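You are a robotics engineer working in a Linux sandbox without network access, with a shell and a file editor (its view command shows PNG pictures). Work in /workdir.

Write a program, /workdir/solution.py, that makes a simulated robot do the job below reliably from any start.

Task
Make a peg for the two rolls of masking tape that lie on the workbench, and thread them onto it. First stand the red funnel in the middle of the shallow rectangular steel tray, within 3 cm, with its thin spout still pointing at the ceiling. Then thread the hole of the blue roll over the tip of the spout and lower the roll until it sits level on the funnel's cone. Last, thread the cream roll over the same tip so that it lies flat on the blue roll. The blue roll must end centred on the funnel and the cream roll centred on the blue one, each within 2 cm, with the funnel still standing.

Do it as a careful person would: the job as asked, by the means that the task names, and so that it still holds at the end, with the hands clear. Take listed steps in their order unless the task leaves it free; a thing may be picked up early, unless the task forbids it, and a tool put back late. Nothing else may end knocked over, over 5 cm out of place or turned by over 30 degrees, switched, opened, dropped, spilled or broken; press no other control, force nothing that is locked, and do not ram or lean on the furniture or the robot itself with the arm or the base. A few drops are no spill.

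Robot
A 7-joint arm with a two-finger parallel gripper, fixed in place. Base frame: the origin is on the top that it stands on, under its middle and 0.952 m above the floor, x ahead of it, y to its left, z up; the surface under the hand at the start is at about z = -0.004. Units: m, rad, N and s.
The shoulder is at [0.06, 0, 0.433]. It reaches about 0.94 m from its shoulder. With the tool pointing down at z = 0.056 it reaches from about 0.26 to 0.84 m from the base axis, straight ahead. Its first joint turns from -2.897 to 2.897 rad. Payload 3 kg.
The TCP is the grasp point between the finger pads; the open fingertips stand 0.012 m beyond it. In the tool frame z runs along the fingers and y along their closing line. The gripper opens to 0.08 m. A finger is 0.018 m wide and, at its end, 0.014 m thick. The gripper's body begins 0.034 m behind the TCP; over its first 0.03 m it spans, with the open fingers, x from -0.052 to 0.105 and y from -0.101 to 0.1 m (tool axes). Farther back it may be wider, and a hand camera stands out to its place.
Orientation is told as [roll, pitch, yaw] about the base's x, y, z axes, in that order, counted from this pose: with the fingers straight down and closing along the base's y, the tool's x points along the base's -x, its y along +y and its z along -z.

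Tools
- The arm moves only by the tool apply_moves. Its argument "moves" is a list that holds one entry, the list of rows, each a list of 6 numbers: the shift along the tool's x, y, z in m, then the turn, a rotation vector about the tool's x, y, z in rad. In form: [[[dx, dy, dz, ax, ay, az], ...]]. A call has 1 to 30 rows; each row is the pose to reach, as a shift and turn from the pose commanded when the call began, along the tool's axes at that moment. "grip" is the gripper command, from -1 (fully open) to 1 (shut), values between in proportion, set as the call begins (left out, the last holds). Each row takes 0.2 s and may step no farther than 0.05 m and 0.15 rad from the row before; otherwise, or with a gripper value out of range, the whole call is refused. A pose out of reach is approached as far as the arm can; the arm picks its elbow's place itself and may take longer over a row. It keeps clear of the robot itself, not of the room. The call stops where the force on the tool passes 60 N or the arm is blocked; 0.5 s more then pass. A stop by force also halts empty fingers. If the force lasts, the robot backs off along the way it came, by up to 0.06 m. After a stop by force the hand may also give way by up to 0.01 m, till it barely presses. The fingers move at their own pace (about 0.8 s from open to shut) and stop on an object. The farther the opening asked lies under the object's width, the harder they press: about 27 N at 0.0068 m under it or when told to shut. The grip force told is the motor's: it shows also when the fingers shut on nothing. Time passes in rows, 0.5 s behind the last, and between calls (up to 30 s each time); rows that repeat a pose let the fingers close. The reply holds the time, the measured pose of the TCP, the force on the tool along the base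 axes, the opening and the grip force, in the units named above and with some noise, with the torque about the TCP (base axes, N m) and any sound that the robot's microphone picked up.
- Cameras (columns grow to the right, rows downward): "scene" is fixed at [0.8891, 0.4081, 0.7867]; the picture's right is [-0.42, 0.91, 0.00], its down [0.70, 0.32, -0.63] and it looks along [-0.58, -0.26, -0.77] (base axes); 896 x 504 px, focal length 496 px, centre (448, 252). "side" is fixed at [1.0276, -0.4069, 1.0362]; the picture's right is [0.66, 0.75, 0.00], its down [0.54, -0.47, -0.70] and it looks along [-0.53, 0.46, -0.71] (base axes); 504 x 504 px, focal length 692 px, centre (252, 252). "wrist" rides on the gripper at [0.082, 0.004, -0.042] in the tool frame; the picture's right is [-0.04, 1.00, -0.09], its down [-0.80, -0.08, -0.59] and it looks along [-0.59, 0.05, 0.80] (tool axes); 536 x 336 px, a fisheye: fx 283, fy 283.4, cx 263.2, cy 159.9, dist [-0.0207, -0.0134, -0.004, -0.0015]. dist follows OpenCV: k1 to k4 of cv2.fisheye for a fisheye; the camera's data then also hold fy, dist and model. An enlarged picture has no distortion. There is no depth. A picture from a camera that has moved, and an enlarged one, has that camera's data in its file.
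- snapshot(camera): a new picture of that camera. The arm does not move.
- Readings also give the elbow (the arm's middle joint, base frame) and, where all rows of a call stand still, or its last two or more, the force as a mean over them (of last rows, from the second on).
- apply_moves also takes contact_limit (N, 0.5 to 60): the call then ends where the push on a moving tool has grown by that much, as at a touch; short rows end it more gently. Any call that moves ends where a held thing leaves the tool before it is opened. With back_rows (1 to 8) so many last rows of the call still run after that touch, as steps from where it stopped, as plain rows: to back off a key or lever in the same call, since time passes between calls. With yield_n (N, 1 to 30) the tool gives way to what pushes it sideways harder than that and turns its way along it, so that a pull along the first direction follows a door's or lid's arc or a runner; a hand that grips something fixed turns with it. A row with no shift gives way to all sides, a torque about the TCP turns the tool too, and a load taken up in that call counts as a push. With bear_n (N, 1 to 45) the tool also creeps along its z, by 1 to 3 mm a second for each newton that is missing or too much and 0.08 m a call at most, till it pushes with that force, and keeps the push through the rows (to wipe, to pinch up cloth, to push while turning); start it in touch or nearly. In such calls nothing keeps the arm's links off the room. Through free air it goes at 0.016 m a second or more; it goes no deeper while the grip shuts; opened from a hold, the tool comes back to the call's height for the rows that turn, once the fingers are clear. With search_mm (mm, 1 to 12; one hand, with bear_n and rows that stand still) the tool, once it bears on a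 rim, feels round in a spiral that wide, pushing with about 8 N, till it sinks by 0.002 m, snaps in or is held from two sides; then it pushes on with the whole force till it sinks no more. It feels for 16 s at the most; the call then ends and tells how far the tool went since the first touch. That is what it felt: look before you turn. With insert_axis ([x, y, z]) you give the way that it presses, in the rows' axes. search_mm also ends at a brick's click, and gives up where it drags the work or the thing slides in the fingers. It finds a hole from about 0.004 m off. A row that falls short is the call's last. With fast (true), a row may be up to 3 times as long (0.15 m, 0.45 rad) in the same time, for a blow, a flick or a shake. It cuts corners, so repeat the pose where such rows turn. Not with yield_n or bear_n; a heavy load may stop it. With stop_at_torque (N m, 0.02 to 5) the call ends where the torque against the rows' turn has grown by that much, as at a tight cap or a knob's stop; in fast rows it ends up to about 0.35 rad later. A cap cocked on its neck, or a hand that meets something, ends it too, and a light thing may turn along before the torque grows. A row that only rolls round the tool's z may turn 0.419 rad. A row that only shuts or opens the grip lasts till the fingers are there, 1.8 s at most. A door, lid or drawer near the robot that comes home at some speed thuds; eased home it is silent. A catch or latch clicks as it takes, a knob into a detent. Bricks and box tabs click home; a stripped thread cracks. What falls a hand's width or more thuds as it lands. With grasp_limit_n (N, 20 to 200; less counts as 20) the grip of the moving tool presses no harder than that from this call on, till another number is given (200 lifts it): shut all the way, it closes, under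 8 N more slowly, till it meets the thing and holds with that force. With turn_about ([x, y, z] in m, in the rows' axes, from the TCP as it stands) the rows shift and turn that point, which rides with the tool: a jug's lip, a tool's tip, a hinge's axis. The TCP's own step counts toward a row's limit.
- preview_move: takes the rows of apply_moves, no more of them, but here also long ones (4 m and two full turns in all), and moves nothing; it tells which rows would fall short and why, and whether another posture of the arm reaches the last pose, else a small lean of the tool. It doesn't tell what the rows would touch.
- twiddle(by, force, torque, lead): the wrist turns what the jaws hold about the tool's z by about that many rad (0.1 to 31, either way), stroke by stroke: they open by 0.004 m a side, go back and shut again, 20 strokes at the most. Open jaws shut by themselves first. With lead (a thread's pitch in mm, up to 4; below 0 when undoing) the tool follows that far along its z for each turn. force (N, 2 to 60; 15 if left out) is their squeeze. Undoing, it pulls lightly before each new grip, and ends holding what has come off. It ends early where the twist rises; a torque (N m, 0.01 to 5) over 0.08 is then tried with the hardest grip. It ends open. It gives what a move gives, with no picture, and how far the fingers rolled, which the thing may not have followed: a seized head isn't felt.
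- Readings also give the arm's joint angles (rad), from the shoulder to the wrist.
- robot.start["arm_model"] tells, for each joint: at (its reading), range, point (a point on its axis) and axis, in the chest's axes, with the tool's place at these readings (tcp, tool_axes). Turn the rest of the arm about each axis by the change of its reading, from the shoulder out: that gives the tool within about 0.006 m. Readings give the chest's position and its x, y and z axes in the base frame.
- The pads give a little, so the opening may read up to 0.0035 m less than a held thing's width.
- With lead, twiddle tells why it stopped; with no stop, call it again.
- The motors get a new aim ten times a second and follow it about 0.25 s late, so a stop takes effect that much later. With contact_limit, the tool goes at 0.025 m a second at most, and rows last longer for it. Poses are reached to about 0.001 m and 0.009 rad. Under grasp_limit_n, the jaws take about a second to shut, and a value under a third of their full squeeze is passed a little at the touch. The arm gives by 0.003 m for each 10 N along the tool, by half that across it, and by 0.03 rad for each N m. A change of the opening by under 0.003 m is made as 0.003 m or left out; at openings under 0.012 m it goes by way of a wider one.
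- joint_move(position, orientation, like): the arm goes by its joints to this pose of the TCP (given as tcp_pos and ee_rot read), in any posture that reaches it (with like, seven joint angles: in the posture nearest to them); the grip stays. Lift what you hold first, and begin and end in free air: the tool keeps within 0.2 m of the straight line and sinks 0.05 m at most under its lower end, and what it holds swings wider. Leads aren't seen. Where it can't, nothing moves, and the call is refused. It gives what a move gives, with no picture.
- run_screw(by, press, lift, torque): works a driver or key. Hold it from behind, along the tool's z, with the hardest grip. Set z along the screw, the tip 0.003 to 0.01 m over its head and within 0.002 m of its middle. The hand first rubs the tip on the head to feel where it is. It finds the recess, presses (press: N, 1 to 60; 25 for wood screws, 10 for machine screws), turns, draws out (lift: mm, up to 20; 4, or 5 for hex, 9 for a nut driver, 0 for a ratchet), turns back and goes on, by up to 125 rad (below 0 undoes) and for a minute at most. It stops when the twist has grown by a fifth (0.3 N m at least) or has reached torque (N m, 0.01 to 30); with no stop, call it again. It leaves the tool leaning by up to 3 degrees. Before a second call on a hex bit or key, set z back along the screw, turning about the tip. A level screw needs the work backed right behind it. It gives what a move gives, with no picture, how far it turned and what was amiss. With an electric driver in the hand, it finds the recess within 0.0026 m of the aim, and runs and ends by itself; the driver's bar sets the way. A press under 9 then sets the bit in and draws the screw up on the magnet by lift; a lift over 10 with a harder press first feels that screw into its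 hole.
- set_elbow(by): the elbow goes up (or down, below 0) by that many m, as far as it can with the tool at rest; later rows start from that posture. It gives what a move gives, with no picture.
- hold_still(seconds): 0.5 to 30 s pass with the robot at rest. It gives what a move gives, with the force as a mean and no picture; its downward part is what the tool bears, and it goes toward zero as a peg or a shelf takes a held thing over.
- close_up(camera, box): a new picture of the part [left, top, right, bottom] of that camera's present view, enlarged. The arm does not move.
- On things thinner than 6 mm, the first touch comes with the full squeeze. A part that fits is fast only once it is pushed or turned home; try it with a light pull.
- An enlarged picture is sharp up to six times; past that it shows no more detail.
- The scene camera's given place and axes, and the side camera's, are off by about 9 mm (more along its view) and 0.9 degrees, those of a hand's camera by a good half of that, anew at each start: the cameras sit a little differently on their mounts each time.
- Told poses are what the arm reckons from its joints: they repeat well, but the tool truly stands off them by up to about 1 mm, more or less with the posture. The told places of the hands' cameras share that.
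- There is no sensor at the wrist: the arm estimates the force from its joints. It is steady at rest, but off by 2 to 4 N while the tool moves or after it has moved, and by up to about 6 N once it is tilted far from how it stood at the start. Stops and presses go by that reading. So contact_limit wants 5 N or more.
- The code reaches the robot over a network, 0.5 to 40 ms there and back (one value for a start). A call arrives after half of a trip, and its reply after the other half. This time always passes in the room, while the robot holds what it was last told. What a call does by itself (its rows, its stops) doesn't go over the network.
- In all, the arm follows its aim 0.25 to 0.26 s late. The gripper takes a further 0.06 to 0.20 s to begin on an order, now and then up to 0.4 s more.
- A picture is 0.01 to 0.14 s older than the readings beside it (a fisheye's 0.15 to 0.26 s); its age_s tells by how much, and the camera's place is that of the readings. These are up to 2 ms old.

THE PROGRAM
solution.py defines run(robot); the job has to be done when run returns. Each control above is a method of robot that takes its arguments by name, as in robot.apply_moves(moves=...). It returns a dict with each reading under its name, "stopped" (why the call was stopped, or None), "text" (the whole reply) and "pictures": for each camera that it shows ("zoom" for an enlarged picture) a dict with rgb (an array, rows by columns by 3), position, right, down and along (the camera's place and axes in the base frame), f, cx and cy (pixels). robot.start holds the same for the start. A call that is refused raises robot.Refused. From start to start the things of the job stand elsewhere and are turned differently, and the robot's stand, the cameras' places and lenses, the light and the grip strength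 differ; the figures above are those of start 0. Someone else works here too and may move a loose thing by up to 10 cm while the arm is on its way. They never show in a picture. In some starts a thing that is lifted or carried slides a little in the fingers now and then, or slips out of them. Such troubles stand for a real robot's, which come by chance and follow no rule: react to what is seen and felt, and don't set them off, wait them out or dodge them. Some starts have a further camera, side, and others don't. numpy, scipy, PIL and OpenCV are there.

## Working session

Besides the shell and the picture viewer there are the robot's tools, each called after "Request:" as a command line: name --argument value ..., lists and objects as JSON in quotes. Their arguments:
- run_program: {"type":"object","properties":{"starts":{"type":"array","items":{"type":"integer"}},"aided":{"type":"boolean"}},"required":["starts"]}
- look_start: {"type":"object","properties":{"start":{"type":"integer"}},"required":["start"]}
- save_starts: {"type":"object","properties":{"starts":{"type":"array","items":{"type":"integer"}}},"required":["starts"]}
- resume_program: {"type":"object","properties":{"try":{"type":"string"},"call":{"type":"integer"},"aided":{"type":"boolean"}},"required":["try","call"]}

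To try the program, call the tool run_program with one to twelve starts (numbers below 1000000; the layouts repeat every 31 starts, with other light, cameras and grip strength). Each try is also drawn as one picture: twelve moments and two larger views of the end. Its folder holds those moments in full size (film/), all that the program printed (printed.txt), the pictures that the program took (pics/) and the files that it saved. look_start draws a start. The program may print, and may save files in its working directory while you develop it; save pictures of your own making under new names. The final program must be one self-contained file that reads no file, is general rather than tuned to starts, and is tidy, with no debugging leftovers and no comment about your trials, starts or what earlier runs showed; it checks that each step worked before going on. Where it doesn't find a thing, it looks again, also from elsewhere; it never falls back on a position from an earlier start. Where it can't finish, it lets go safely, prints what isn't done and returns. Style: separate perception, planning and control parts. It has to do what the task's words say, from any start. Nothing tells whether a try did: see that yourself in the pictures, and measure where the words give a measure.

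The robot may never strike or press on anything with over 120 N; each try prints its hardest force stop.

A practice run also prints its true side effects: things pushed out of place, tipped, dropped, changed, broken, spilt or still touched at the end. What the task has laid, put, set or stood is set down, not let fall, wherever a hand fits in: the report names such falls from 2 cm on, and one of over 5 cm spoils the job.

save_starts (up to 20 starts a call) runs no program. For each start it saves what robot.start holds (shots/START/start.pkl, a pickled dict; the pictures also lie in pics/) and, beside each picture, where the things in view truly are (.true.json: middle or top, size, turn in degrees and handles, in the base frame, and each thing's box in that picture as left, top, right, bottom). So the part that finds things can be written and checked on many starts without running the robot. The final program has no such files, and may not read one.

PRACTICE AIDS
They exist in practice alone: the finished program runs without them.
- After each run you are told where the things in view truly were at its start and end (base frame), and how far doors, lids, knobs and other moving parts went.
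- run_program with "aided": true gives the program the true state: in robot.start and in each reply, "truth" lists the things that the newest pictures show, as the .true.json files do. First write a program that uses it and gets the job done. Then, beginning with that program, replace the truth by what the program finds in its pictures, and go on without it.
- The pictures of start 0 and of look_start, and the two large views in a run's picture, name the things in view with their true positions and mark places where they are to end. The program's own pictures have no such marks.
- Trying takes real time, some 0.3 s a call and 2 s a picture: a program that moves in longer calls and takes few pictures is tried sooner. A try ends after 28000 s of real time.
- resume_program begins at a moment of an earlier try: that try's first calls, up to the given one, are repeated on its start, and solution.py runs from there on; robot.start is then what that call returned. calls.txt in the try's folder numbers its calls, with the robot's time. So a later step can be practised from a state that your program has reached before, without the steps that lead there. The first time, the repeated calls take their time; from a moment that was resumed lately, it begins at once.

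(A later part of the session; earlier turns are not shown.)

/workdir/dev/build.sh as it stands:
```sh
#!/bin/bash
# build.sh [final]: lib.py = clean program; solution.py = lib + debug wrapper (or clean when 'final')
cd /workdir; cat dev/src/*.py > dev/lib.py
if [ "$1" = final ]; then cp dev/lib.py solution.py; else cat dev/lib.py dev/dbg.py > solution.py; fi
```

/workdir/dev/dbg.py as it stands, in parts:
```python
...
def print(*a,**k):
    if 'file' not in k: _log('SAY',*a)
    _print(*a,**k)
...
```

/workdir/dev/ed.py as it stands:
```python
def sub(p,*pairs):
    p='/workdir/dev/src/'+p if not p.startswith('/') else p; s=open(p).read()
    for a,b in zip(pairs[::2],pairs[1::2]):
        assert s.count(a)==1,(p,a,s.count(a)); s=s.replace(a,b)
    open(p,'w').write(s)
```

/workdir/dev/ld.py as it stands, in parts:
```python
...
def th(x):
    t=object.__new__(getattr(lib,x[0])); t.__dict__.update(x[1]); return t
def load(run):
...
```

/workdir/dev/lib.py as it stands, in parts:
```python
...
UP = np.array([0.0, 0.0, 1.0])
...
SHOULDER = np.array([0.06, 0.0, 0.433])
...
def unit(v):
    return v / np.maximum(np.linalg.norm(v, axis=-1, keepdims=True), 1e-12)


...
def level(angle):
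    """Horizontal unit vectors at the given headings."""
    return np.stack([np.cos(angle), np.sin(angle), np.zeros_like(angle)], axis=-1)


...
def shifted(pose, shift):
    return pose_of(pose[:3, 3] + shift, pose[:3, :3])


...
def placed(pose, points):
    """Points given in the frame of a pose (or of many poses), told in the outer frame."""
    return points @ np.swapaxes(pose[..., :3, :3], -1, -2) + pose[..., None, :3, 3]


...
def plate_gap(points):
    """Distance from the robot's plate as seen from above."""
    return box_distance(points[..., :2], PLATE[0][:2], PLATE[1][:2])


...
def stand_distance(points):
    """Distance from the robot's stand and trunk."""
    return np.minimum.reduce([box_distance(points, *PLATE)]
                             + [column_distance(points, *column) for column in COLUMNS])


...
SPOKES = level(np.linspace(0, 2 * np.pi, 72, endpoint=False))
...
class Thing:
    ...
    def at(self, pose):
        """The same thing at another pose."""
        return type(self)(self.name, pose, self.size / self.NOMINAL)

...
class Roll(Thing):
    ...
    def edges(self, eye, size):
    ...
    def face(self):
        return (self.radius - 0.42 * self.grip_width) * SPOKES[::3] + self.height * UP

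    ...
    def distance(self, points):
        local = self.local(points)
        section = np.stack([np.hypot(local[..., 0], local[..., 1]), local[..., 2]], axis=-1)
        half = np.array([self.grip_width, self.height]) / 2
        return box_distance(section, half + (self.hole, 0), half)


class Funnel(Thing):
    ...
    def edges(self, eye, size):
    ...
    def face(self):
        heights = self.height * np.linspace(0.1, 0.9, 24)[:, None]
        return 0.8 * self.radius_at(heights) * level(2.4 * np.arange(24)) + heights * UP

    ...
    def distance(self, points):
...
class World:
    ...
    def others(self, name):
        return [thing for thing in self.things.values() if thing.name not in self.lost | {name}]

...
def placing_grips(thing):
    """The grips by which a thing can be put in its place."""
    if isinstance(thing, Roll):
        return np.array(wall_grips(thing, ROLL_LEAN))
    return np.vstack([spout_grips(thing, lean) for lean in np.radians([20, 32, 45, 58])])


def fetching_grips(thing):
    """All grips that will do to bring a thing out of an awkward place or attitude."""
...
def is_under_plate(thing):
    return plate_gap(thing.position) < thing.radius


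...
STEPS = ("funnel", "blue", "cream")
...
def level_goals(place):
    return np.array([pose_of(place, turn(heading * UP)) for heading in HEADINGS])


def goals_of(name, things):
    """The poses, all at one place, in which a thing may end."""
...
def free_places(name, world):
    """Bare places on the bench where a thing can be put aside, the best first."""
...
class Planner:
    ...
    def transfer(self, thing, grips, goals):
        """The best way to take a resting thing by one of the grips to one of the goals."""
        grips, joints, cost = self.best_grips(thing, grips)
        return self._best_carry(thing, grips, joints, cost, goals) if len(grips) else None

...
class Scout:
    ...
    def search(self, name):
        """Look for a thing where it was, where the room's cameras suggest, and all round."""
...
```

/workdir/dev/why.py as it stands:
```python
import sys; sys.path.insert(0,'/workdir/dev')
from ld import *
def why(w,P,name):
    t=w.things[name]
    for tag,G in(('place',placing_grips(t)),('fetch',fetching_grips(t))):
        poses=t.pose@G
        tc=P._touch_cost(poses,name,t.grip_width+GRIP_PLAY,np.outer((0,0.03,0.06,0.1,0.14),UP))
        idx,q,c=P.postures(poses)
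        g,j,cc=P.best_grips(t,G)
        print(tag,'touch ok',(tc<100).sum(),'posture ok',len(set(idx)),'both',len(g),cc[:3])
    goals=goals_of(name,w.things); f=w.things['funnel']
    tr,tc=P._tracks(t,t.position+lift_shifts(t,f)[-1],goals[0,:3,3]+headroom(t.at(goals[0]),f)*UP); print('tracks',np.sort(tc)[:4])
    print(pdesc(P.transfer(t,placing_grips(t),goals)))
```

```bash
cd /workdir && sed -n '/plan cream/,$p' runs/029_start20/log.txt | cut -c1-200; grep SAY runs/029_start26/log.txt
```

```text
[188] plan cream 0.2s cost 6.18 head 180->165 lean 50 zmax 0.18 zmid 0.07 q [ 0.6  0.8 -0.   2.7  0.8  0.6 -0.3]
[188] plan cream 0.5s cost 4.09 head 165->165 lean 60 zmax 0.07 zmid 0.07 q [ 0.7  0.8 -0.   2.5  1.   1.  -0.2]
[196] follow_resting v38 q0.98 0.0s cream [146.7 139.1  -6.6] tilt 0.0 ERR [-1.3  0.1  0.3] tilt 0 
[198]   #162 apply_moves {'grip': 0.12} [0.2058, 0.1719, 0.1201] F [0.6, 3.5, 3.5] w 0.035 0.1  [] 
[201] follow_resting v39 q0.88 0.0s cream [146.8 139.3  -7.1] tilt 0.0 ERR [-1.2  0.3 -0.1] tilt 0 
[204]   #166 apply_moves {'contact_limit': 5} [0.1623, 0.1849, 0.0191] F [2.3, 3.9, 2.7] w 0.035 0.0  [] 
[205]   #167 apply_moves {'grip': 1.0} [0.1624, 0.1843, 0.0188] F [1.3, 3.8, 2.5] w 0.0173 43.9  [] 
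[209] follow_held v40 q0.99 0.0s cream [233.8 139.7  47.4] tilt 0.4 ERR [-0.1 -0.4 -0.6] tilt 0 
[209] plan cream 0.1s cost 0.80 head 165->165 lean 60 zmax 0.08 zmid 0.08 q [ 0.6  0.7 -0.2  2.4  0.8  1.1 -0.1]
[213] follow_held v41 q1.00 0.0s cream [238.8 309.4  48.2] tilt 0.2 ERR [-0.2  0.4 -0.8] tilt 0 
[219]   #176 apply_moves {'contact_limit': 5} [0.2537, 0.3551, 0.019] F [1.0, 3.8, 3.7] w 0.0173 44.1 stopped in row 13: the force on the tool changed by as much as was ask [] 
[220]   #177 apply_moves {'grip': 0.3} [0.2548, 0.3595, 0.0192] F [0.3, 2.0, 2.1] w 0.0281 0.0  [] 
[226]   #180 apply_moves {'grip': -1.0} [0.254, 0.3599, 0.3897] F [2.4, 3.0, 2.2] w 0.0796 0.1  [] 
[236] find_anyhow v43 q0.95 0.1s cream [239.5 309.   -6.5] tilt 0.0 ERR [ 0.5 -1.   0.5] tilt 0 
[247] find_anyhow v45 q0.94 0.1s blue [498.2 378.6  30.7] tilt 3.2 ERR [ 0.  -0.  -1.5] tilt 3 
[247] follow_resting v45 q0.87 0.1s funnel [498.8 379.6  -2.8] tilt 0.0 ERR [ 0.1 -0.8 -0.1] tilt 0 dyaw 4 
[247] find_anyhow v45 q0.87 0.1s funnel [498.8 379.6  -2.8] tilt 0.0 ERR [ 0.1 -0.8 -0.1] tilt 0 dyaw 4 
[247] follow_resting v45 q0.77 0.4s tray [497.1 377.1  -6. ] tilt 0.0 ERR [ 0.1 -0.9 -0.1] tilt 0 
[247] find_anyhow v45 q0.77 0.4s tray [497.1 377.1  -6. ] tilt 0.0 ERR [ 0.1 -0.9 -0.1] tilt 0 
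[247] plan cream 0.3s cost 0.13 head 165->165 lean 50 zmax 0.18 zmid 0.07 q [ 0.7  0.8 -0.   2.4  1.   0.9 -0. ]
[255] follow_resting v46 q0.98 0.0s cream [239.4 310.   -6.7] tilt 0.0 ERR [ 0.4 -0.   0.3] tilt 0 
[256]   #202 apply_moves {'grip': 0.12} [0.2306, 0.2615, 0.1424] F [-0.7, 0.8, 3.0] w 0.0355 0.1  [] 
[259] follow_resting v47 q1.00 0.0s cream [239.2 310.1  -7. ] tilt 0.0 ERR [ 0.2  0.1 -0.1] tilt 0 
[262]   #206 apply_moves {'contact_limit': 5} [0.2306, 0.2632, 0.0166] F [0.8, 2.2, 4.0] w 0.0355 0.0  [] 
[263]   #207 apply_moves {'grip': 1.0} [0.2306, 0.2631, 0.0165] F [1.3, 1.3, 4.8] w 0.0173 43.4  [] 
[266] follow_held v48 q0.99 0.0s cream [239.8 309.9  46.9] tilt 0.1 ERR [-0.2  1.  -1.2] tilt 0 
[266] plan cream 0.1s cost 0.14 head 165->165 lean 50 zmax 0.18 zmid 0.07 q [ 0.7  0.6 -0.   2.5  1.   0.9  0.1]
[271] follow_held v49 q0.99 0.0s cream [498.2 378.7 156. ] tilt 0.3 ERR [ 0.2  0.8 -1. ] tilt 0 
[271] follow_resting v49 q1.00 0.0s blue [497.9 379.3  30.7] tilt 3.2 ERR [-0.3  0.7 -1.5] tilt 3 
[275]   #216 apply_moves {'contact_limit': 5} [0.4886, 0.3326, 0.1159] F [0.5, 3.0, 1.2] w 0.0169 43.5  [] 
[276] follow_held v50 q0.99 0.0s cream [498.  379.3  91. ] tilt 0.3 ERR [ 0.1  0.2 -1.1] tilt 0 
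[276] follow_resting v50 q0.93 0.0s blue [498.  379.6  30.8] tilt 3.2 ERR [-0.2  0.9 -1.3] tilt 3 
[282]   #220 apply_moves {'contact_limit': 5} [0.4883, 0.3331, 0.0813] F [1.4, 0.9, 3.2] w 0.0169 44.1 stopped in row 12: the force on the tool changed by as much as was ask [] 
[283]   #221 apply_moves {'grip': 0.3} [0.4867, 0.3285, 0.0811] F [1.5, 1.8, 2.6] w 0.0279 0.1  [] 
[288]   #224 apply_moves {'grip': -1.0} [0.487, 0.3271, 0.3901] F [0.4, 1.2, 0.6] w 0.08 0.0  [] 
[298] find_anyhow v52 q0.92 0.1s cream [497.2 377.3  57. ] tilt 0.4 ERR [ 0.2 -0.6 -1.1] tilt 0 
[298] follow_resting v52 q0.79 0.2s blue [498.7 379.1  30.9] tilt 0.4 ERR [-0.3 -0.8 -1.2] tilt 0 
[298] find_anyhow v52 q0.79 0.2s blue [498.7 379.1  30.9] tilt 0.4 ERR [-0.3 -0.8 -1.2] tilt 0 
[298] follow_resting v52 q0.89 0.1s funnel [499.  379.4  -2.8] tilt 0.0 ERR [ 0.3 -1.  -0.1] tilt 0 dyaw 4 
[298] find_anyhow v52 q0.89 0.1s funnel [499.  379.4  -2.8] tilt 0.0 ERR [ 0.3 -1.  -0.1] tilt 0 dyaw 4 
[298] follow_resting v52 q0.78 0.3s tray [497.2 377.   -6. ] tilt 0.0 ERR [ 0.2 -1.  -0.1] tilt 0 
[298] find_anyhow v52 q0.78 0.4s tray [497.2 377.   -6. ] tilt 0.0 ERR [ 0.2 -1.  -0.1] tilt 0 
[298] SAY Done: both rolls are on the funnel.
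[298] END funnel [499.  379.4  -2.8] tilt 0.0 ERR [ 0.3 -1.  -0.1] tilt 0 dyaw 4
[298] END tray [497.2 377.   -6. ] tilt 0.0 ERR [ 0.2 -1.  -0.1] tilt 0
[298] END blue [498.7 379.1  30.9] tilt 0.4 ERR [-0.3 -0.8 -1.2] tilt 0
[298] END cream [497.2 377.3  57. ] tilt 0.4 ERR [ 0.2 -0.6 -1.1] tilt 0
[298] real 323s
[240] SAY Done: both rolls are on the funnel.
```

View /workdir/runs/029_start20/film.png

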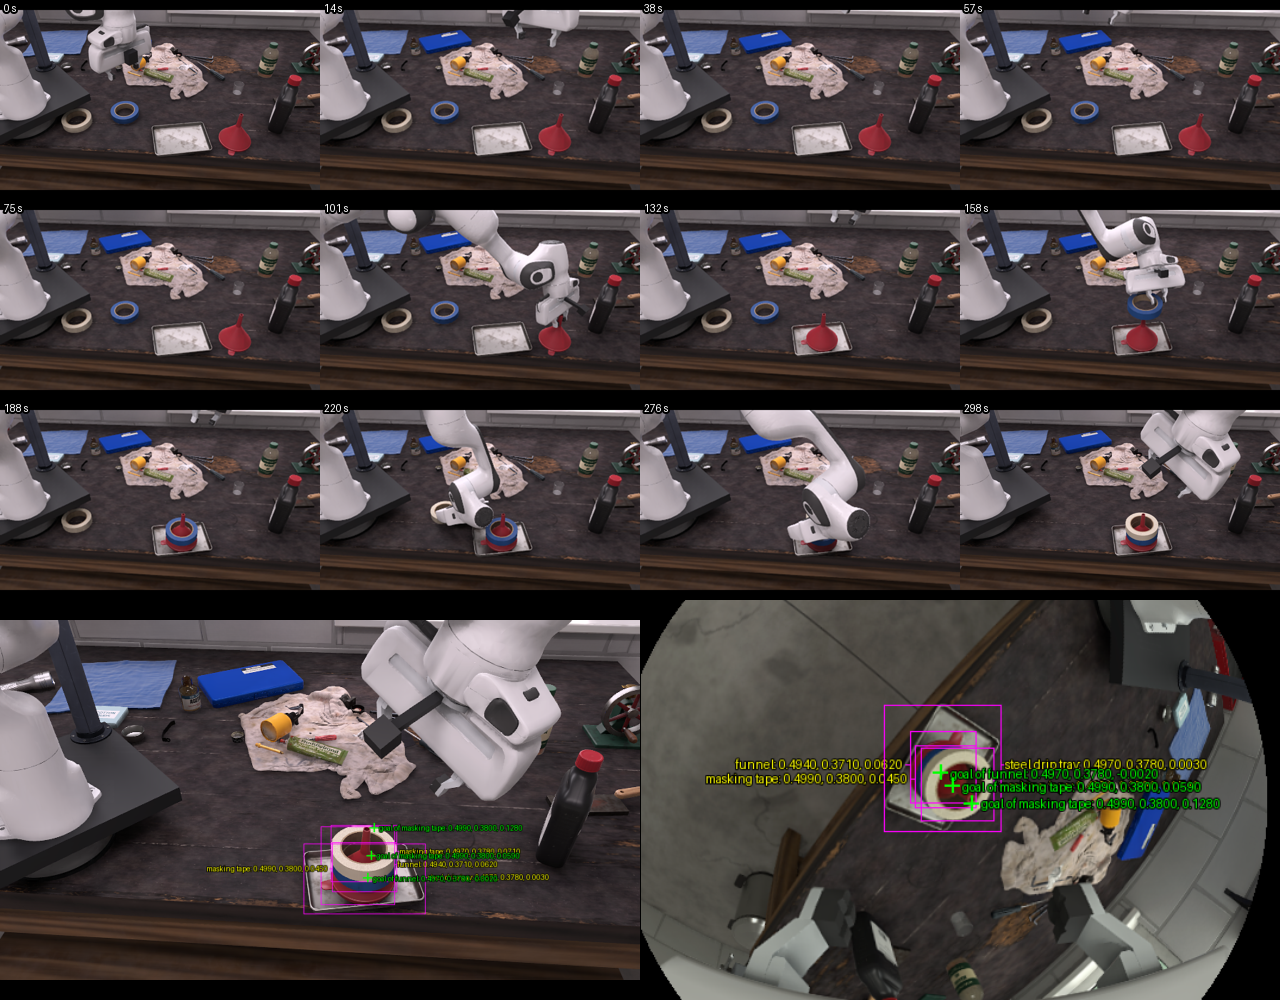

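```bash
cd /workdir && cat > dev/t_mc.py <<'E'
import sys; sys.path.insert(0,'dev')
from why import *
rng=np.random.default_rng(int(sys.argv[1])); N=int(sys.argv[2]); n=0; bad=0
def first(r):
    d,V,w,P=load(r); w.things={k:th(x) for k,x in d['plans'][0].items()}; return w,P
for r in sys.argv[3:]:
    w,P=first(r)
    for name in ('tray',)+STEPS:
        t0=w.things[name]; step='funnel' if name=='tray' else name
        for a in rng.uniform(0,7)+np.arange(N)*2*np.pi/N:
            t=t0.at(shifted(t0.pose,rng.uniform(0.05,0.1)*level(np.array(a))))
            pts=placed(t.pose,np.vstack([t.radius*SPOKES+0.005*UP,t.face()])) if name!='tray' else placed(t.pose,t.edges(UP,t.size)[:,0])
            if min([o.distance(pts).min() for o in w.others(name)]+[stand_distance(pts).min(),w.clutter.distance(pts).min()])<0.003: continue
            w.things[name]=t; n+=1; saved=dict(w.things)
            for s in (STEPS if name=='tray' else [step]):
                u=w.things[s]; goals=goals_of(s,w.things)
                p=P.transfer(u,placing_grips(u),goals); how='direct'
                if p is None or is_under_plate(u):
                    how='relay'; p=None
                    for place in itertools.islice(free_places(s,w),4):
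                        p=P.transfer(u,fetching_grips(u),level_goals(place))
                        if p:
                            v=w.things[s]=u.at(p.end@np.linalg.inv(p.grip))
                            if P.transfer(v,placing_grips(v),goals) is None: p=None; how='relay2'
                            break
                if p is None: bad+=1; print(r,name,s,t0.position[:2],'->',t.position[:2],f'r {np.hypot(*(t.position-SHOULDER)[:2]):.3f} plate {plate_gap(t.position):.3f} clutter {w.clutter.distance(pts).min():.3f}',how,flush=True)
                w.things[s]=u.at(goals[0])
            w.things=saved
        w.things[name]=t0
        if name!='tray': w.things[name]=t0.at(goals_of(name,w.things)[0])
print('n',n,'bad',bad)
E
R=$(ls runs | grep -E '^02[457]_'); A=$(echo "$R" | awk 'NR%2'); B=$(echo "$R" | awk 'NR%2==0')
export OMP_NUM_THREADS=1 OPENBLAS_NUM_THREADS=1
python3 dev/t_mc.py 1 6 $A > /tmp/mcA.txt 2>&1 & python3 dev/t_mc.py 2 6 $B > /tmp/mcB.txt 2>&1; wait; cat /tmp/mcA.txt /tmp/mcB.txt
```

```text
024_start66 cream cream [0.947 0.014] -> [1.037 0.028] r 0.978 plate 0.886 clutter 0.140 relay
024_start66 cream cream [0.947 0.014] -> [0.981 0.102] r 0.927 plate 0.830 clutter 0.071 relay
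024_start66 cream cream [0.947 0.014] -> [ 0.985 -0.033] r 0.925 plate 0.834 clutter 0.068 relay
024_start68 funnel funnel [0.572 0.661] -> [0.594 0.727] r 0.903 plate 0.681 clutter 0.070 relay
024_start68 funnel funnel [0.572 0.661] -> [0.652 0.678] r 0.900 plate 0.685 clutter 0.143 relay
027_start20 cream cream [0.148 0.138] -> [0.079 0.163] r 0.164 plate -0.048 clutter 0.320 relay
027_start22 cream cream [ 0.736 -0.534] -> [ 0.739 -0.598] r 0.904 plate 0.750 clutter 0.048 relay
027_start22 cream cream [ 0.736 -0.534] -> [ 0.817 -0.576] r 0.951 plate 0.801 clutter 0.126 relay
027_start24 funnel funnel [0.777 0.488] -> [0.833 0.465] r 0.902 plate 0.728 clutter 0.084 relay
027_start24 funnel funnel [0.777 0.488] -> [0.848 0.543] r 0.956 plate 0.772 clutter 0.069 relay
027_start30 funnel funnel [0.708 0.548] -> [0.767 0.593] r 0.922 plate 0.725 clutter 0.137 relay
027_start30 funnel funnel [0.708 0.548] -> [0.697 0.638] r 0.901 plate 0.693 clutter 0.055 relay
n 327 bad 12
024_start65 funnel funnel [0.792 0.408] -> [0.861 0.473] r 0.930 plate 0.757 clutter 0.104 relay
024_start69 funnel funnel [ 0.081 -0.833] -> [ 0.115 -0.894] r 0.896 plate 0.763 clutter 0.075 relay
024_start71 funnel funnel [ 0.57 -0.66] -> [ 0.608 -0.711] r 0.897 plate 0.738 clutter 0.056 relay
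025_start77 funnel funnel [ 0.419 -0.763] -> [ 0.49  -0.818] r 0.924 plate 0.766 clutter 0.077 relay
n 319 bad 4
```

```bash
cd /workdir && cat > /tmp/s.py <<'E'
import re,glob,numpy as np
for f in sorted(glob.glob('runs/02[4569]_*/log.txt')):
    L=open(f).read().split('\n'); 
    def P(l): return np.array(re.search(r'(?:funnel|tray|blue|cream) \[([^\]]*)\]',l).group(1).split(),float), float(re.search(r'tilt ([\d.]+)',l).group(1))
    E={l.split()[2]:P(l) for l in L if ' END ' in l}
    hist=[round(np.hypot(*(P(l)[0]-E['tray'][0])[:2])) for l in L if 'find_anyhow' in l and 's funnel [' in l]
    bl=[P(l)[1] for l in L if 'find_anyhow' in l and 's blue [' in l]
    d=lambda a,b:round(np.hypot(*(E[a][0]-E[b][0])[:2]),1)
    print(f[5:17],'funnel',hist,'blue-f',d('blue','funnel'),'cream-b',d('cream','blue'),'blue tilt',bl,'cream tilt',E['cream'][1])
E
python3 /tmp/s.py
```

```text
024_start62/ funnel [5, 13, 13] blue-f 0.6 cream-b 1.7 blue tilt [1.9, 0.4] cream tilt 0.4
024_start63/ funnel [5, 3, 4] blue-f 0.4 cream-b 2.1 blue tilt [0.0, 3.5, 0.9] cream tilt 0.9
024_start64/ funnel [5, 4, 4] blue-f 0.4 cream-b 1.5 blue tilt [3.4, 0.3] cream tilt 0.3
024_start65/ funnel [5, 4, 4] blue-f 0.7 cream-b 0.4 blue tilt [1.5, 0.4] cream tilt 0.4
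024_start66/ funnel [5, 24, 24, 24] blue-f 0.1 cream-b 2.4 blue tilt [4.7, 4.7, 0.4] cream tilt 0.4
024_start67/ funnel [9, 21, 20] blue-f 0.5 cream-b 1.0 blue tilt [0.5, 0.5] cream tilt 0.5
024_start68/ funnel [5, 17, 19] blue-f 2.5 cream-b 4.2 blue tilt [4.6, 0.4] cream tilt 0.4
024_start69/ funnel [6, 7, 7] blue-f 0.7 cream-b 2.3 blue tilt [3.3, 0.4] cream tilt 0.4
024_start70/ funnel [6, 15, 15] blue-f 0.8 cream-b 2.8 blue tilt [2.6, 3.3] cream tilt 3.3
024_start71/ funnel [302, 5, 11, 11] blue-f 0.4 cream-b 1.0 blue tilt [1.6, 0.4] cream tilt 0.4
025_start72/ funnel [6, 18, 17, 17] blue-f 0.3 cream-b 0.5 blue tilt [5.5, 0.4, 0.1] cream tilt 0.1
025_start73/ funnel [5, 17, 15, 15] blue-f 0.9 cream-b 0.9 blue tilt [9.0, 0.2, 0.4] cream tilt 0.4
025_start74/ funnel [5, 2, 2] blue-f 0.5 cream-b 2.5 blue tilt [0.0, 2.4, 0.8] cream tilt 0.8
025_start75/ funnel [253, 3, 4, 4] blue-f 0.6 cream-b 4.1 blue tilt [1.7, 0.7] cream tilt 0.7
025_start76/ funnel [5, 11, 11] blue-f 0.4 cream-b 2.0 blue tilt [0.0, 0.3, 0.9] cream tilt 0.9
025_start77/ funnel [5, 8, 7] blue-f 0.1 cream-b 2.6 blue tilt [2.5, 0.2] cream tilt 0.2
025_start78/ funnel [257, 5, 5, 10, 10] blue-f 0.2 cream-b 1.6 blue tilt [0.0, 2.5, 0.3] cream tilt 0.3
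025_start79/ funnel [8, 8, 6, 22, 21, 22] blue-f 0.2 cream-b 2.2 blue tilt [0.0, 0.0, 8.7, 0.7, 0.4] cream tilt 0.4
025_start80/ funnel [247, 6, 3, 2] blue-f 1.2 cream-b 2.2 blue tilt [2.1, 2.9] cream tilt 2.9
025_start81/ funnel [5, 10, 10] blue-f 0.3 cream-b 3.2 blue tilt [3.4, 0.5] cream tilt 0.5
026_start100 funnel [6, 6, 6, 6, 6, 6] blue-f 0.3 cream-b 1.9 blue tilt [0.0, 0.0, 0.0, 2.5, 0.7] cream tilt 0.7
026_start104 funnel [398, 5, 10, 11] blue-f 0.3 cream-b 1.2 blue tilt [4.0, 0.4] cream tilt 0.4
026_start107 funnel [7, 10, 10] blue-f 0.7 cream-b 3.2 blue tilt [0.0, 4.6, 0.4] cream tilt 0.4
026_start110 funnel [6, 1, 1] blue-f 0.5 cream-b 1.7 blue tilt [0.6, 1.0] cream tilt 1.0
026_start112 funnel [6, 3, 2] blue-f 0.5 cream-b 1.1 blue tilt [1.6, 0.3] cream tilt 0.3
026_start93/ funnel [6, 14, 12] blue-f 0.5 cream-b 1.3 blue tilt [2.1, 0.5] cream tilt 0.5
026_start95/ funnel [214, 5, 4, 3] blue-f 1.5 cream-b 2.2 blue tilt [3.2, 0.2] cream tilt 0.2
026_start96/ funnel [3, 11, 10] blue-f 0.1 cream-b 2.4 blue tilt [4.7, 0.2] cream tilt 0.2
026_start97/ funnel [5, 12, 12, 12] blue-f 0.3 cream-b 0.7 blue tilt [0.6, 0.4, 0.4] cream tilt 0.4
026_start99/ funnel [10, 11, 11] blue-f 1.2 cream-b 2.2 blue tilt [4.2, 0.9] cream tilt 0.9
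029_start20/ funnel [5, 3, 3, 3] blue-f 0.4 cream-b 2.3 blue tilt [3.3, 3.2, 0.4] cream tilt 0.4
029_start26/ funnel [5, 6, 6] blue-f 0.7 cream-b 3.8 blue tilt [4.9, 0.0] cream tilt 0.2
```

```bash
cd /workdir && cat > /tmp/s.py <<'E'
import re,glob,numpy as np,sys,pickle
sys.path.insert(0,'dev')
from ld import *
for f in sorted(glob.glob('runs/02[4569]_*/log.txt')):
    L=open(f).read().split('\n'); 
    def P(l): return np.array(re.search(r'(?:funnel|tray|blue|cream) \[([^\]]*)\]',l).group(1).split(),float), float(re.search(r'tilt ([\d.]+)',l).group(1))
    k=max(i for i,l in enumerate(L) if 'follow_held' in l and 'blue' in l)
    f0=P(L[k+1])[0]; 
    c=[l for l in L[k:k+6] if 'contact_limit' in l][-1]; tcp=np.array(eval(re.search(r'\} (\[[^\]]*\])',c).group(1)))*1000; F=np.array(eval(re.search(r'F (\[[^\]]*\])',c).group(1)))
    f1=P(next(l for l in L[k:] if 'find_anyhow' in l and 's funnel [' in l))[0]
    b1=P(next(l for l in L[k:] if 'find_anyhow' in l and 's blue [' in l))
    d=pickle.load(open(f[:-7]+'dbg.pkl','rb')); T={k:th(x) for k,x in d['things'].items()}
    hd=np.radians(float(re.search(r'->(-?\d+)',[l for l in L[:k] if 'plan blue' in l][-1]).group(1)))
    u=unit((tcp-f0)*(1,1,0)); M=np.array([u,level(hd),UP])
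    seat=T['funnel'].seat(T['blue'].hole)*1000
    print(f[5:17],'shift',(M@(f1-f0))[:2].round(),'along',round(abs(u@T['tray'].pose[:3,0]),2),'tcp z-seat',round(tcp[2]-f0[2]-seat,1),'blue z-seat',round(b1[0][2]-f0[2]-seat,1),'tilt',b1[1],'F',(M@F).round(1),'stop' if 'stopped' in c else '')
E
python3 /tmp/s.py | sort -k4,4
```

```text
024_start63/ shift [-8.  1.] along 0.91 tcp z-seat 44.0 blue z-seat 1.4 tilt 3.5 F [ 0.7 -0.   0.9] stop
024_start62/ shift [-7.  3.] along 0.54 tcp z-seat 44.5 blue z-seat -0.2 tilt 1.9 F [ 1.5  1.7 -0.3] stopTraceback (most recent call last):
  File "/tmp/s.py", line 8, in <module>
    f0=P(L[k+1])[0];
       ~^^^^^^^^
  File "/tmp/s.py", line 6, in P
    def P(l): return np.array(re.search(r'(?:funnel|tray|blue|cream) \[([^\]]*)\]',l).group(1).split(),float), float(re.search(r'tilt ([\d.]+)',l).group(1))
                              ^^^^^^^^^^^^^^^^^^^^^^^^^^^^^^^^^^^^^^^^^^^^^^^^^^^^^^^^^^^^^
AttributeError: 'NoneType' object has no attribute 'group'
```

```bash
cd /workdir && for s in 6 8 17; do echo == $s; awk '/follow_held.*blue/{k=NR} {a[NR]=$0} END{for(i=k;i<k+12;i++) print a[i]}' runs/016_start$s/log.txt | grep -E "TR|#" | cut -c1-190; done
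```

```text
== 6
[133] TR 106 tcp [42.4 -3.1 90.8] F [-3.2  5.1  2.5] fun [ 1.4 -1.1 69.5] t0 mas [-2.9 -1.1 68.5] t13
[136]   #107 apply_moves {'contact_limit': 5} [0.4849, 0.489, 0.0756] F [3.3, -5.8, 3.6] w 0.0197 39.4 stopped in row 12: the force on the tool changed by as much as was ask [] 
[136] TR 107 tcp [43.5 -2.8 82.1] F [-3.3  5.8  3.6] fun [ 1.4 -1.1 69.5] t0 mas [-2.1 -1.5 59.5] t12
[137]   #108 apply_moves {'grip': 0.28} [0.4869, 0.4922, 0.0769] F [2.3, -4.9, 2.4] w 0.0288 0.1  [] 
[137] TR 108 tcp [47.3 -2.7 83.4] F [-3.1  4.5  2.4] fun [-14.9   0.2  69.5] t0 mas [-14.9   0.2  50.5] t0
[139] TR 109 tcp [ 47.4  -3.2 113.2] F [-1.9  5.9  0.3] fun [-14.9   0.2  69.5] t0 mas [-14.9   0.2  50.5] t0
[143]   #111 apply_moves {'grip': -1.0} [0.4872, 0.492, 0.39] F [3.2, -5.2, 3.0] w 0.08 0.0  [] 
== 8
[128] TR 106 tcp [35.8 -1.7 82.8] F [0.9 0.5 4.3] fun [-2.3 -0.2 65.4] t0 mas [-5.6  0.5 65.4] t12
[131]   #107 apply_moves {'contact_limit': 5} [0.4536, 0.199, 0.0685] F [-1.3, 0.2, 5.5] w 0.0171 37.8 stopped in row 9: the force on the tool changed by as much as was aske [] 
[131] TR 107 tcp [35.6 -2.4 76.9] F [1.2 0.5 5.5] fun [-6.3 -1.3 65.4] t0 mas [-6.5  0.  60.4] t12
[132]   #108 apply_moves {'grip': 0.34} [0.4486, 0.2014, 0.0693] F [1.4, -0.4, 2.5] w 0.0271 0.0  [] 
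[132] TR 108 tcp [41.2 -2.  77.7] F [-1.4 -0.3  2.5] fun [-14.5  -2.9  65.4] t0 mas [-11.   -0.3  49.4] t5
[134] TR 109 tcp [ 41.1  -2.  107.8] F [-0.4 -0.8  1.4] fun [-14.5  -2.9  65.4] t0 mas [-11.   -0.3  49.4] t5
[138]   #111 apply_moves {'grip': -1.0} [0.45, 0.2019, 0.3901] F [-0.2, 0.7, 1.9] w 0.0796 0.1  [] 
== 17
[128] TR 106 tcp [38.7 -2.9 85.1] F [-2.3  0.7 -1.9] fun [-0.3 -1.1 65.4] t0 mas [-4.2 -1.  65.4] t12
[132]   #107 apply_moves {'contact_limit': 5} [0.104, -0.5086, 0.0743] F [2.3, -1.7, 0.3] w 0.0188 35.1 stopped in row 13: the force on the tool changed by as much as was ask [] 
[132] TR 107 tcp [37.8 -4.1 76.7] F [-2.8  0.4  0.3] fun [-3.9 -2.  65.4] t0 mas [-5.7 -2.4 57.4] t11
[133]   #108 apply_moves {'grip': 0.32} [0.1008, -0.5045, 0.0755] F [0.7, -1.4, 0.8] w 0.0267 0.1  [] 
[133] TR 108 tcp [42.9 -3.5 77.9] F [-1.5 -0.5  0.8] fun [-7.4 -1.3 65.4] t0 mas [-7.1 -1.  47.4] t1
[135] TR 109 tcp [ 43.3  -3.6 107.6] F [-3.1 -0.3 -0.6] fun [-7.4 -1.3 65.4] t0 mas [-7.1 -1.  47.4] t1
[139]   #111 apply_moves {'grip': -1.0} [0.1008, -0.5046, 0.3898] F [1.7, -1.5, -0.3] w 0.0799 0.1  [] 
```

```bash
cd /workdir && diff -r dev/src_027 dev/src; cat dev/src/22_spot.py; cat dev/t_spot.py | head -30; awk 'length>100' dev/src/*; python3 -m pyflakes dev/lib.py 2>&1 | head
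```

```text
diff -r dev/src_027/10_geometry.py dev/src/10_geometry.py
93a94,106
> def box_hides(eye, sights, middle, half):
>     """Which of the lines of sight from an eye pass through a box."""
>     inverse = 1 / (sights + 1e-12)
>     mid, spread = (middle - eye) * inverse, half * np.abs(inverse)
>     enter, leave = (mid - spread).max(axis=-1), (mid + spread).min(axis=-1)
>     return (enter < leave) & (enter < 1) & (leave > 0)
> 
> 
> def plate_gap(points):
>     """Distance from the robot's plate as seen from above."""
>     return box_distance(points[..., :2], PLATE[0][:2], PLATE[1][:2])
> 
> 
diff -r dev/src_027/20_views.py dev/src/20_views.py
89,91c89,92
<     def behind_hand(self, points, margin=0.002):
<         """Which points the fingers or the palm hide."""
<         hidden = np.zeros(points.shape[:-1], bool)
---
>     def behind_robot(self, points, margin):
>         """Which points the robot's plate, the fingers or the palm hide."""
>         sights = points - self.position
>         hidden = box_hides(self.position, sights, *PLATE)
94c95
<             inverse = 1 / ((points - self.position) @ self.tool[:3, :3] + 1e-12)
---
>             sights = sights @ self.tool[:3, :3]
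96,98c97
<                 mid, spread = (middle - eye) * inverse, (half + margin) * np.abs(inverse)
<                 enter, leave = (mid - spread).max(-1), (mid + spread).min(-1)
<                 hidden |= (enter < leave) & (enter < 1) & (leave > 0)
---
>                 hidden |= box_hides(eye, sights, middle, half + margin)
104c103
<         shown[shown] = ~self.behind_hand(points[shown], margin)
---
>         shown[shown] = ~self.behind_robot(points[shown], margin)
diff -r dev/src_027/23_fit.py dev/src/23_fit.py
45c45
<     keep[keep] = ~view.behind_hand(points[keep], 0.003)
---
>     keep[keep] = ~view.behind_robot(points[keep], 0.003)
diff -r dev/src_027/24_clutter.py dev/src/24_clutter.py
60,61c60
<         keep &= box_distance(points[:, :2], PLATE[0][:2], PLATE[1][:2]) > 0.015
<         keep &= points[:, 2] < self.corner[2] + self.TALLEST
---
>         keep &= (plate_gap(points) > 0.015) & (points[:, 2] < self.corner[2] + self.TALLEST)
diff -r dev/src_027/30_plan.py dev/src/30_plan.py
44a45
>                 + wall_grips(thing, np.radians(60), height=thing.height)
69c70,77
< def approach_direction(thing):
---
> def is_under_plate(thing):
>     return plate_gap(thing.position) < thing.radius
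> 
> 
> def approach_direction(thing, poses):
>     """The side from which the tool comes to its poses at a thing."""
>     if is_under_plate(thing):
>         return unit(0.1 * UP - poses[..., :3, 2])
152,155c160,163
<     nearest = np.clip(thing.position, PLATE[0] - PLATE[1], PLATE[0] + PLATE[1])
<     away = (thing.position - nearest) * (1, 1, 0)
<     out = unit(away) * max(thing.radius + thing.TAB + 0.025 - np.linalg.norm(away), 0)
<     return [0.012 * UP, 0.03 * UP + out, headroom(thing, funnel) * UP + out]
---
>     gap = plate_gap(thing.position)
>     away = unit(plate_gap(thing.position + 0.001 * np.eye(3)) - gap)
>     out = away * max(thing.radius + thing.TAB + 0.025 - gap, 0)
>     return [0.012 * UP + out / 4, 0.03 * UP + out, headroom(thing, funnel) * UP + out]
269,270c277,278
<         poses, back = np.unique(np.round(poses, 5) + 0.0, axis=0, return_inverse=True)
<         rises = shifts[:, None, None]
---
>         poses, first, back = np.unique(np.round(poses, 5) + 0.0, True, True, axis=0)
>         rises = np.array([np.broadcast_to(shift, (len(back), 3))[first, None] for shift in shifts])
328,330c336,338
<         shifts = np.outer((lowest, 0.03, 0.06), approach_direction(thing))
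<         touch = self._touch_cost(poses, thing.name, thing.grip_width + GRIP_PLAY,
<                                  np.vstack([shifts, shifts[-1] + np.outer((0.04, 0.08), UP)]))
---
>         shifts = [back * approach_direction(thing, poses) + rise * UP
>                   for back, rise in ((lowest, 0), (0.03, 0), (0.06, 0), (0.06, 0.04), (0.06, 0.08))]
>         touch = self._touch_cost(poses, thing.name, thing.grip_width + GRIP_PLAY, shifts)
400c408,411
<         cost = self._room_cost(points, thing.TAB) + self._passing_cost(thing, points, 0.0)
---
>         # A thing that stands tight against something needs its full margin only once it is away.
>         margins = np.minimum(self.world.clutter.distance(points[0, 0]).min() - 0.008
>                              + 0.3 * np.hypot(*(tracks - start).T[:2]).T[..., None], thing.TAB)
>         cost = self._room_cost(points, margins) + self._passing_cost(thing, points, 0.0)
diff -r dev/src_027/50_job.py dev/src/50_job.py
113c113
<         if plan is None:
---
>         if plan is None or is_under_plate(thing):
182c182,183
<         pose, over = thing.pose @ grip, 0.055 * approach_direction(thing)
---
>         pose = thing.pose @ grip
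>         over = 0.055 * approach_direction(thing, pose)
268,269c269,270
<         thing = self.world.things[self.held]
<         self.world.things[self.held] = thing.at(self.arm.pose @ np.linalg.inv(self.grip))
---
>         thing = self.world.things[self.held].at(self.arm.pose @ np.linalg.inv(self.grip))
>         self.world.things[self.held] = thing
276c277,278
<         self.arm.follow([shifted(self.arm.pose, 0.03 * UP)], speed=0.04)
---
>         away = -0.055 * self.arm.pose[:3, 2] if is_under_plate(thing) else 0.03 * UP
>         self.arm.follow([shifted(self.arm.pose, away)], speed=0.04)
# ======================================================================================
# Perception: rough search in one picture
# ======================================================================================

class PlanView:
    """A picture redrawn on level planes near the bench, where things have their true size."""

    CELL = 0.004

    def __init__(self, view, bench, middle=SHOULDER, reach=WORK_RADIUS):
        ticks = np.arange(-reach, reach, self.CELL)
        x, y = np.meshgrid(middle[0] + ticks, middle[1] + ticks)
        self.points = np.stack([x, y, np.full_like(x, bench)], axis=-1)
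        self.view, self.middle, self._layers = view, np.r_[middle[:2], bench], {}
        self.allowed = ((np.hypot(x - SHOULDER[0], y) < WORK_RADIUS)
                        & (stand_distance(self.points) > -0.02))

    def layer(self, height):
        if height not in self._layers:
            self._layers[height] = self.view.colours(self.points + height * UP)
        return self._layers[height]

    def _around(self, image, radius):
        """For each cell, the image's values at twelve places on a circle round it."""
        steps = np.round(radius / self.CELL * level(np.arange(12) * np.pi / 6)).astype(int)
        return np.array([np.roll(image, (-dy, -dx), axis=(0, 1)) for dx, dy, _ in steps])

    def _peaks(self, score, least, count=3):
        score = blur(score, 1.0) * self.allowed
        rows, columns = np.nonzero((score == ndimage.maximum_filter(score, 15)) & (score > least))
        best = np.argsort(-score[rows, columns])[:count]
        return [(score[cell], cell) for cell in zip(rows[best], columns[best])]

    def rolls(self, colour, foot=0.0):
        """(score, place) of rings of the colour that lie at a height over the bench."""
        (top, shown), (bottom, _) = self.layer(foot + 0.025), self.layer(foot)
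        if colour == "blue":
            upper, lower = (np.clip(blueness(rgb) / 0.3, 0, 1) for rgb in (top, bottom))
        else:
            upper, lower = lightness(top), lightness(bottom)
            shown = shown & (blueness(top) > -0.3) & (blueness(top) < 0.1)
        face = np.maximum(*(self._around(np.where(shown, upper, upper.min()), radius)
                            for radius in (0.046, 0.052)))
        beyond = self._around(np.minimum(upper, lower), 0.071)
        hole = np.median(self._around(np.minimum(upper, lower), 0.02), axis=0)
        contrast = np.clip(np.minimum(face - beyond, face - hole), -0.3, 0.8) / 0.8
        peaks = self._peaks(contrast.mean(axis=0), 0.35)
        return [(score, self.points[cell] + foot * UP) for score, cell in peaks]

    def funnels(self):
        """(score, place) of red cones that stand mouth down."""
        red = [np.clip(redness(rgb) / 0.1 - 1.2, 0, 1) * shown
               for rgb, shown in map(self.layer, (0.0, 0.055, 0.1))]
        spout = ndimage.maximum_filter(red[2], 3) - self._around(red[2], 0.025).mean(axis=0) / 2
        body = 0.6 * self._around(red[0], 0.046).mean(axis=0) + 0.2 * (red[1] + spout)
        peaks = self._peaks(body - self._around(red[0], 0.085).mean(axis=0) / 2, 0.5)
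        return [(score, self.points[cell]) for score, cell in peaks]

    def trays(self):
        """(score, place, heading, scale) of grey rectangles of the tray's size."""
        rgb, shown = self.layer(0.017)
        light = blur(lightness(rgb), 0.6)
        grey = (np.abs(redness(rgb)) < 0.12) & (np.abs(blueness(rgb)) < 0.2) & shown
        layers = np.dstack([light, grey, shown]).astype(np.float32)
        size = light.shape[0]
        best = np.zeros((size, size, 3), np.float32)
        for degrees in range(0, 180, 5):
            warp = cv2.getRotationMatrix2D(((size - 1) / 2, (size - 1) / 2), degrees, 1)
            score, scale = self._rectangles(cv2.warpAffine(layers, warp, (size, size)))
            found = np.dstack([score, np.full_like(score, np.radians(degrees)), scale])
            found = cv2.warpAffine(found, warp, (size, size),
                                   flags=cv2.WARP_INVERSE_MAP | cv2.INTER_NEAREST)
            best = np.where(found[..., :1] > best[..., :1], found, best)
        return [(score, self.points[cell], *best[cell][1:])
                for score, cell in self._peaks(best[..., 0], 0.25)]

    def _rectangles(self, layers):
        """How well, and at what scale, a tray lying along the rows fits at each cell."""
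        light, grey, shown = cv2.split(layers)
        dx, dy = (np.abs(cv2.Sobel(light, -1, *order)) / 4 for order in ((1, 0), (0, 1)))
        ends = cv2.blur(cv2.dilate(np.clip((dx - 2 * dy) / 0.2, 0, 1), np.ones((1, 3))), (1, 25))
        sides = cv2.blur(cv2.dilate(np.clip((dy - 2 * dx) / 0.2, 0, 1), np.ones((3, 1))), (39, 1))
        scales = np.float32([0.9, 0.95, 1.0, 1.05])
        outlines = []
        for scale in scales:
            along, across = round(0.103 * scale / self.CELL), round(0.072 * scale / self.CELL)
            edges = np.array([np.roll(ends, along, 1), np.roll(ends, -along, 1),
                              np.roll(sides, across, 0), np.roll(sides, -across, 0)])
            outlines.append((edges.mean(axis=0) + edges.min(axis=0)) / 2)
        inner = cv2.blur(light, (39, 25))
        darkest = cv2.erode(cv2.blur(light + 9 * (1 - shown), (7, 7)), np.ones((47, 63)))
        metal = np.clip((inner - darkest) / 0.4, 0, 1) * cv2.blur(grey, (39, 25))
        return np.max(outlines, axis=0) * metal, scales[np.argmax(outlines, axis=0)]


def tumbled_guesses(thing, views, middle):
    """A thing in those poses, leaning or tipped over, that best match where its colour shows."""
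    cell, reach, border = 0.005, 70, 30
    ticks = np.arange(-reach - border, reach + border)
    cells = np.stack(np.meshgrid(ticks, ticks, np.arange(28), indexing="ij"), axis=-1)
    looks = [view.colours(middle + cell * cells) for view in views]
    match = np.prod([np.where(shown, thing.has_colour(rgb), 0.4) + 0.3 for rgb, shown in looks], 0)
    match = match.astype(np.float32)

    def mean_at(points):
        steps = np.round(points / cell).astype(int) + (border, border, 0)
        return np.mean([match[x:x + 2 * reach, y:y + 2 * reach, np.clip(z, 0, 27)]
                        for x, y, z in steps], axis=0)

    halo = (thing.radius + 0.018) * SPOKES[::4] + 0.013 * UP
    if isinstance(thing, Roll):
        halo = np.vstack([halo, 0.015 * SPOKES[::8] + thing.height * UP])
        attitudes = itertools.product((8, 22, 36, 50, 64), (0.0, 0.02, 0.04))
    else:
        attitudes = itertools.product((8, 25, 100, 112), (0.0, 0.015))
    found = []
    for (degrees, rise), heading in itertools.product(attitudes, np.arange(16) * np.pi / 8):
        tilt = np.radians(degrees)
        pose = pose_of((rise + thing.radius * np.sin(tilt)) * UP, turn(tilt * level(heading)))
        score = mean_at(placed(pose, thing.face())) - mean_at(placed(pose, halo))
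        best = np.r_[np.unravel_index(score.argmax(), score.shape), reach] - reach
        found.append((score.max(), thing.at(shifted(pose, middle + cell * best))))
    return [guess for _, guess in sorted(found, key=lambda guess: -guess[0])[:8]]


import sys,json,pickle,time,os; sys.path.insert(0,'dev')
from lib import *
np.set_printoptions(precision=3,suppress=True,linewidth=200)
def truth(s):
    T=json.load(open(f'shots/{s%31}/pics/000_scene.true.json'))['things']; f=T[0]; y=np.radians(f['yaw'])
    return dict(funnel=np.array(f['centre'][:2])-(f['size'][0]-f['size'][1])/2*np.array([np.cos(y),np.sin(y)]),tray=np.array(T[1]['top'][:2]),blue=np.array(T[2]['centre'][:2]),cream=np.array(T[3]['centre'][:2])),T
if __name__=='__main__':
  for s in sorted(map(int,os.listdir('shots'))):
    d=pickle.load(open(f'shots/{s}/start.pkl','rb')); tr,_=truth(s); out=f'{s:3d}'; t0=time.time()
    for cam in('scene','side'):
        P=PlanView(View(d['pictures'][cam]),-0.005)
        for k,c in dict(funnel=P.funnels(),tray=P.trays(),blue=P.rolls('blue'),cream=P.rolls('cream')).items():
            good=[x[0] for x in c if np.linalg.norm(x[1][:2]-tr[k])<0.085]; bad=[x[0] for x in c if np.linalg.norm(x[1][:2]-tr[k])>=0.085]
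            g=max(good+[0]);b=max(bad+[0]); out+=f' {k[0]}{g*100:3.0f}/{b*100:2.0f}'+('!' if b>=g-0.05 else ' ')
        out+=' |'
    print(out,f'{time.time()-t0:.1f}')
python3.13: No module named pyflakes
```

```bash
cd /workdir && cat > /tmp/e.py <<'E'
import sys; sys.path.insert(0,'dev')
from ed import sub
sub('30_plan.py','''        poses, first, back = np.unique(np.round(poses, 5) + 0.0, True, True, axis=0)
''','''        poses, first, back = np.unique(np.round(poses, 5) + 0.0, axis=0,
                                       return_index=True, return_inverse=True)
''','''        margins = np.minimum(self.world.clutter.distance(points[0, 0]).min() - 0.008
                             + 0.3 * np.hypot(*(tracks - start).T[:2]).T[..., None], thing.TAB)
''','''        room = self.world.clutter.distance(start + outline).min() - 0.008
        gone = np.linalg.norm((tracks - start)[..., :2], axis=-1, keepdims=True)
        margins = np.minimum(room + 0.3 * gone, thing.TAB)
''')
sub('30_plan.py','distance(start + outline).min()','distance(points[0, 0]).min()')
E
python3 /tmp/e.py && dev/build.sh final && python3 dev/t_spot.py | grep '!' ; python3 /tmp/b.py | grep -E "cost|None"; awk 'length>100' solution.py; grep -n "DEBUG\|open(\|pickle" solution.py; cp solution.py dev/solution_030.py; rm -rf dev/src_030; cp -r dev/src dev/src_030
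```

```text
cost 2.58 head 130->94 lean 45 zmid 0.17 q [0.5 1.2 0.  1.  0.8 1.2 0.9]
cost 4.25 head 72->-69 lean 45 zmid 0.14 q [ 1.6  1.5 -0.2  0.8 -0.6  0.2 -2.2]
 aside [ 0.165  0.741 -0.006] cost 3.38 head 72->60 lean 47 zmid 0.17 q [ 1.7  1.4 -0.3  0.9 -0.7  0.1 -2.1] 0.3s
cost 0.70 head -150->180 lean 50 zmid 0.07 q [ 0.6  0.7 -0.1  2.6  0.1  0.7 -0.1]
 aside [ 0.239  0.31  -0.006] cost 0.77 head 150->150 lean 50 zmid 0.07 q [ 0.5  0.7 -0.   2.5  1.1  0.8 -0.2] 0.5s
cost 1.75 head -150->180 lean 50 zmid 0.07 q [ 0.6  0.7 -0.   2.6  0.1  0.7 -0.1]
 aside [ 0.239  0.31  -0.006] cost 0.94 head -150->-150 lean 60 zmid 0.07 q [ 0.6  0.8 -0.1  2.5  0.1  0.9 -0.1] 0.5s
cost 6.61 head -150->180 lean 50 zmid 0.07 q [ 0.7  0.7 -0.   2.7  0.2  0.6 -0.1]
 aside [ 0.239  0.31  -0.006] cost 4.50 head 150->150 lean 60 zmid 0.07 q [ 0.5  0.8 -0.   2.6  1.2  1.  -0.3] 0.5s
None
 aside [ 0.239  0.31  -0.006] cost 6.05 head -165->-165 lean 60 zmid 0.07 q [ 0.5  0.8  0.   2.6  0.3  0.8 -0.1] 0.5s
None
 aside [ 0.239  0.31  -0.006] None 0.3s
 aside [ 0.311  0.236 -0.006] None 0.3s
 aside [ 0.633  0.531 -0.006] None 0.3s
```

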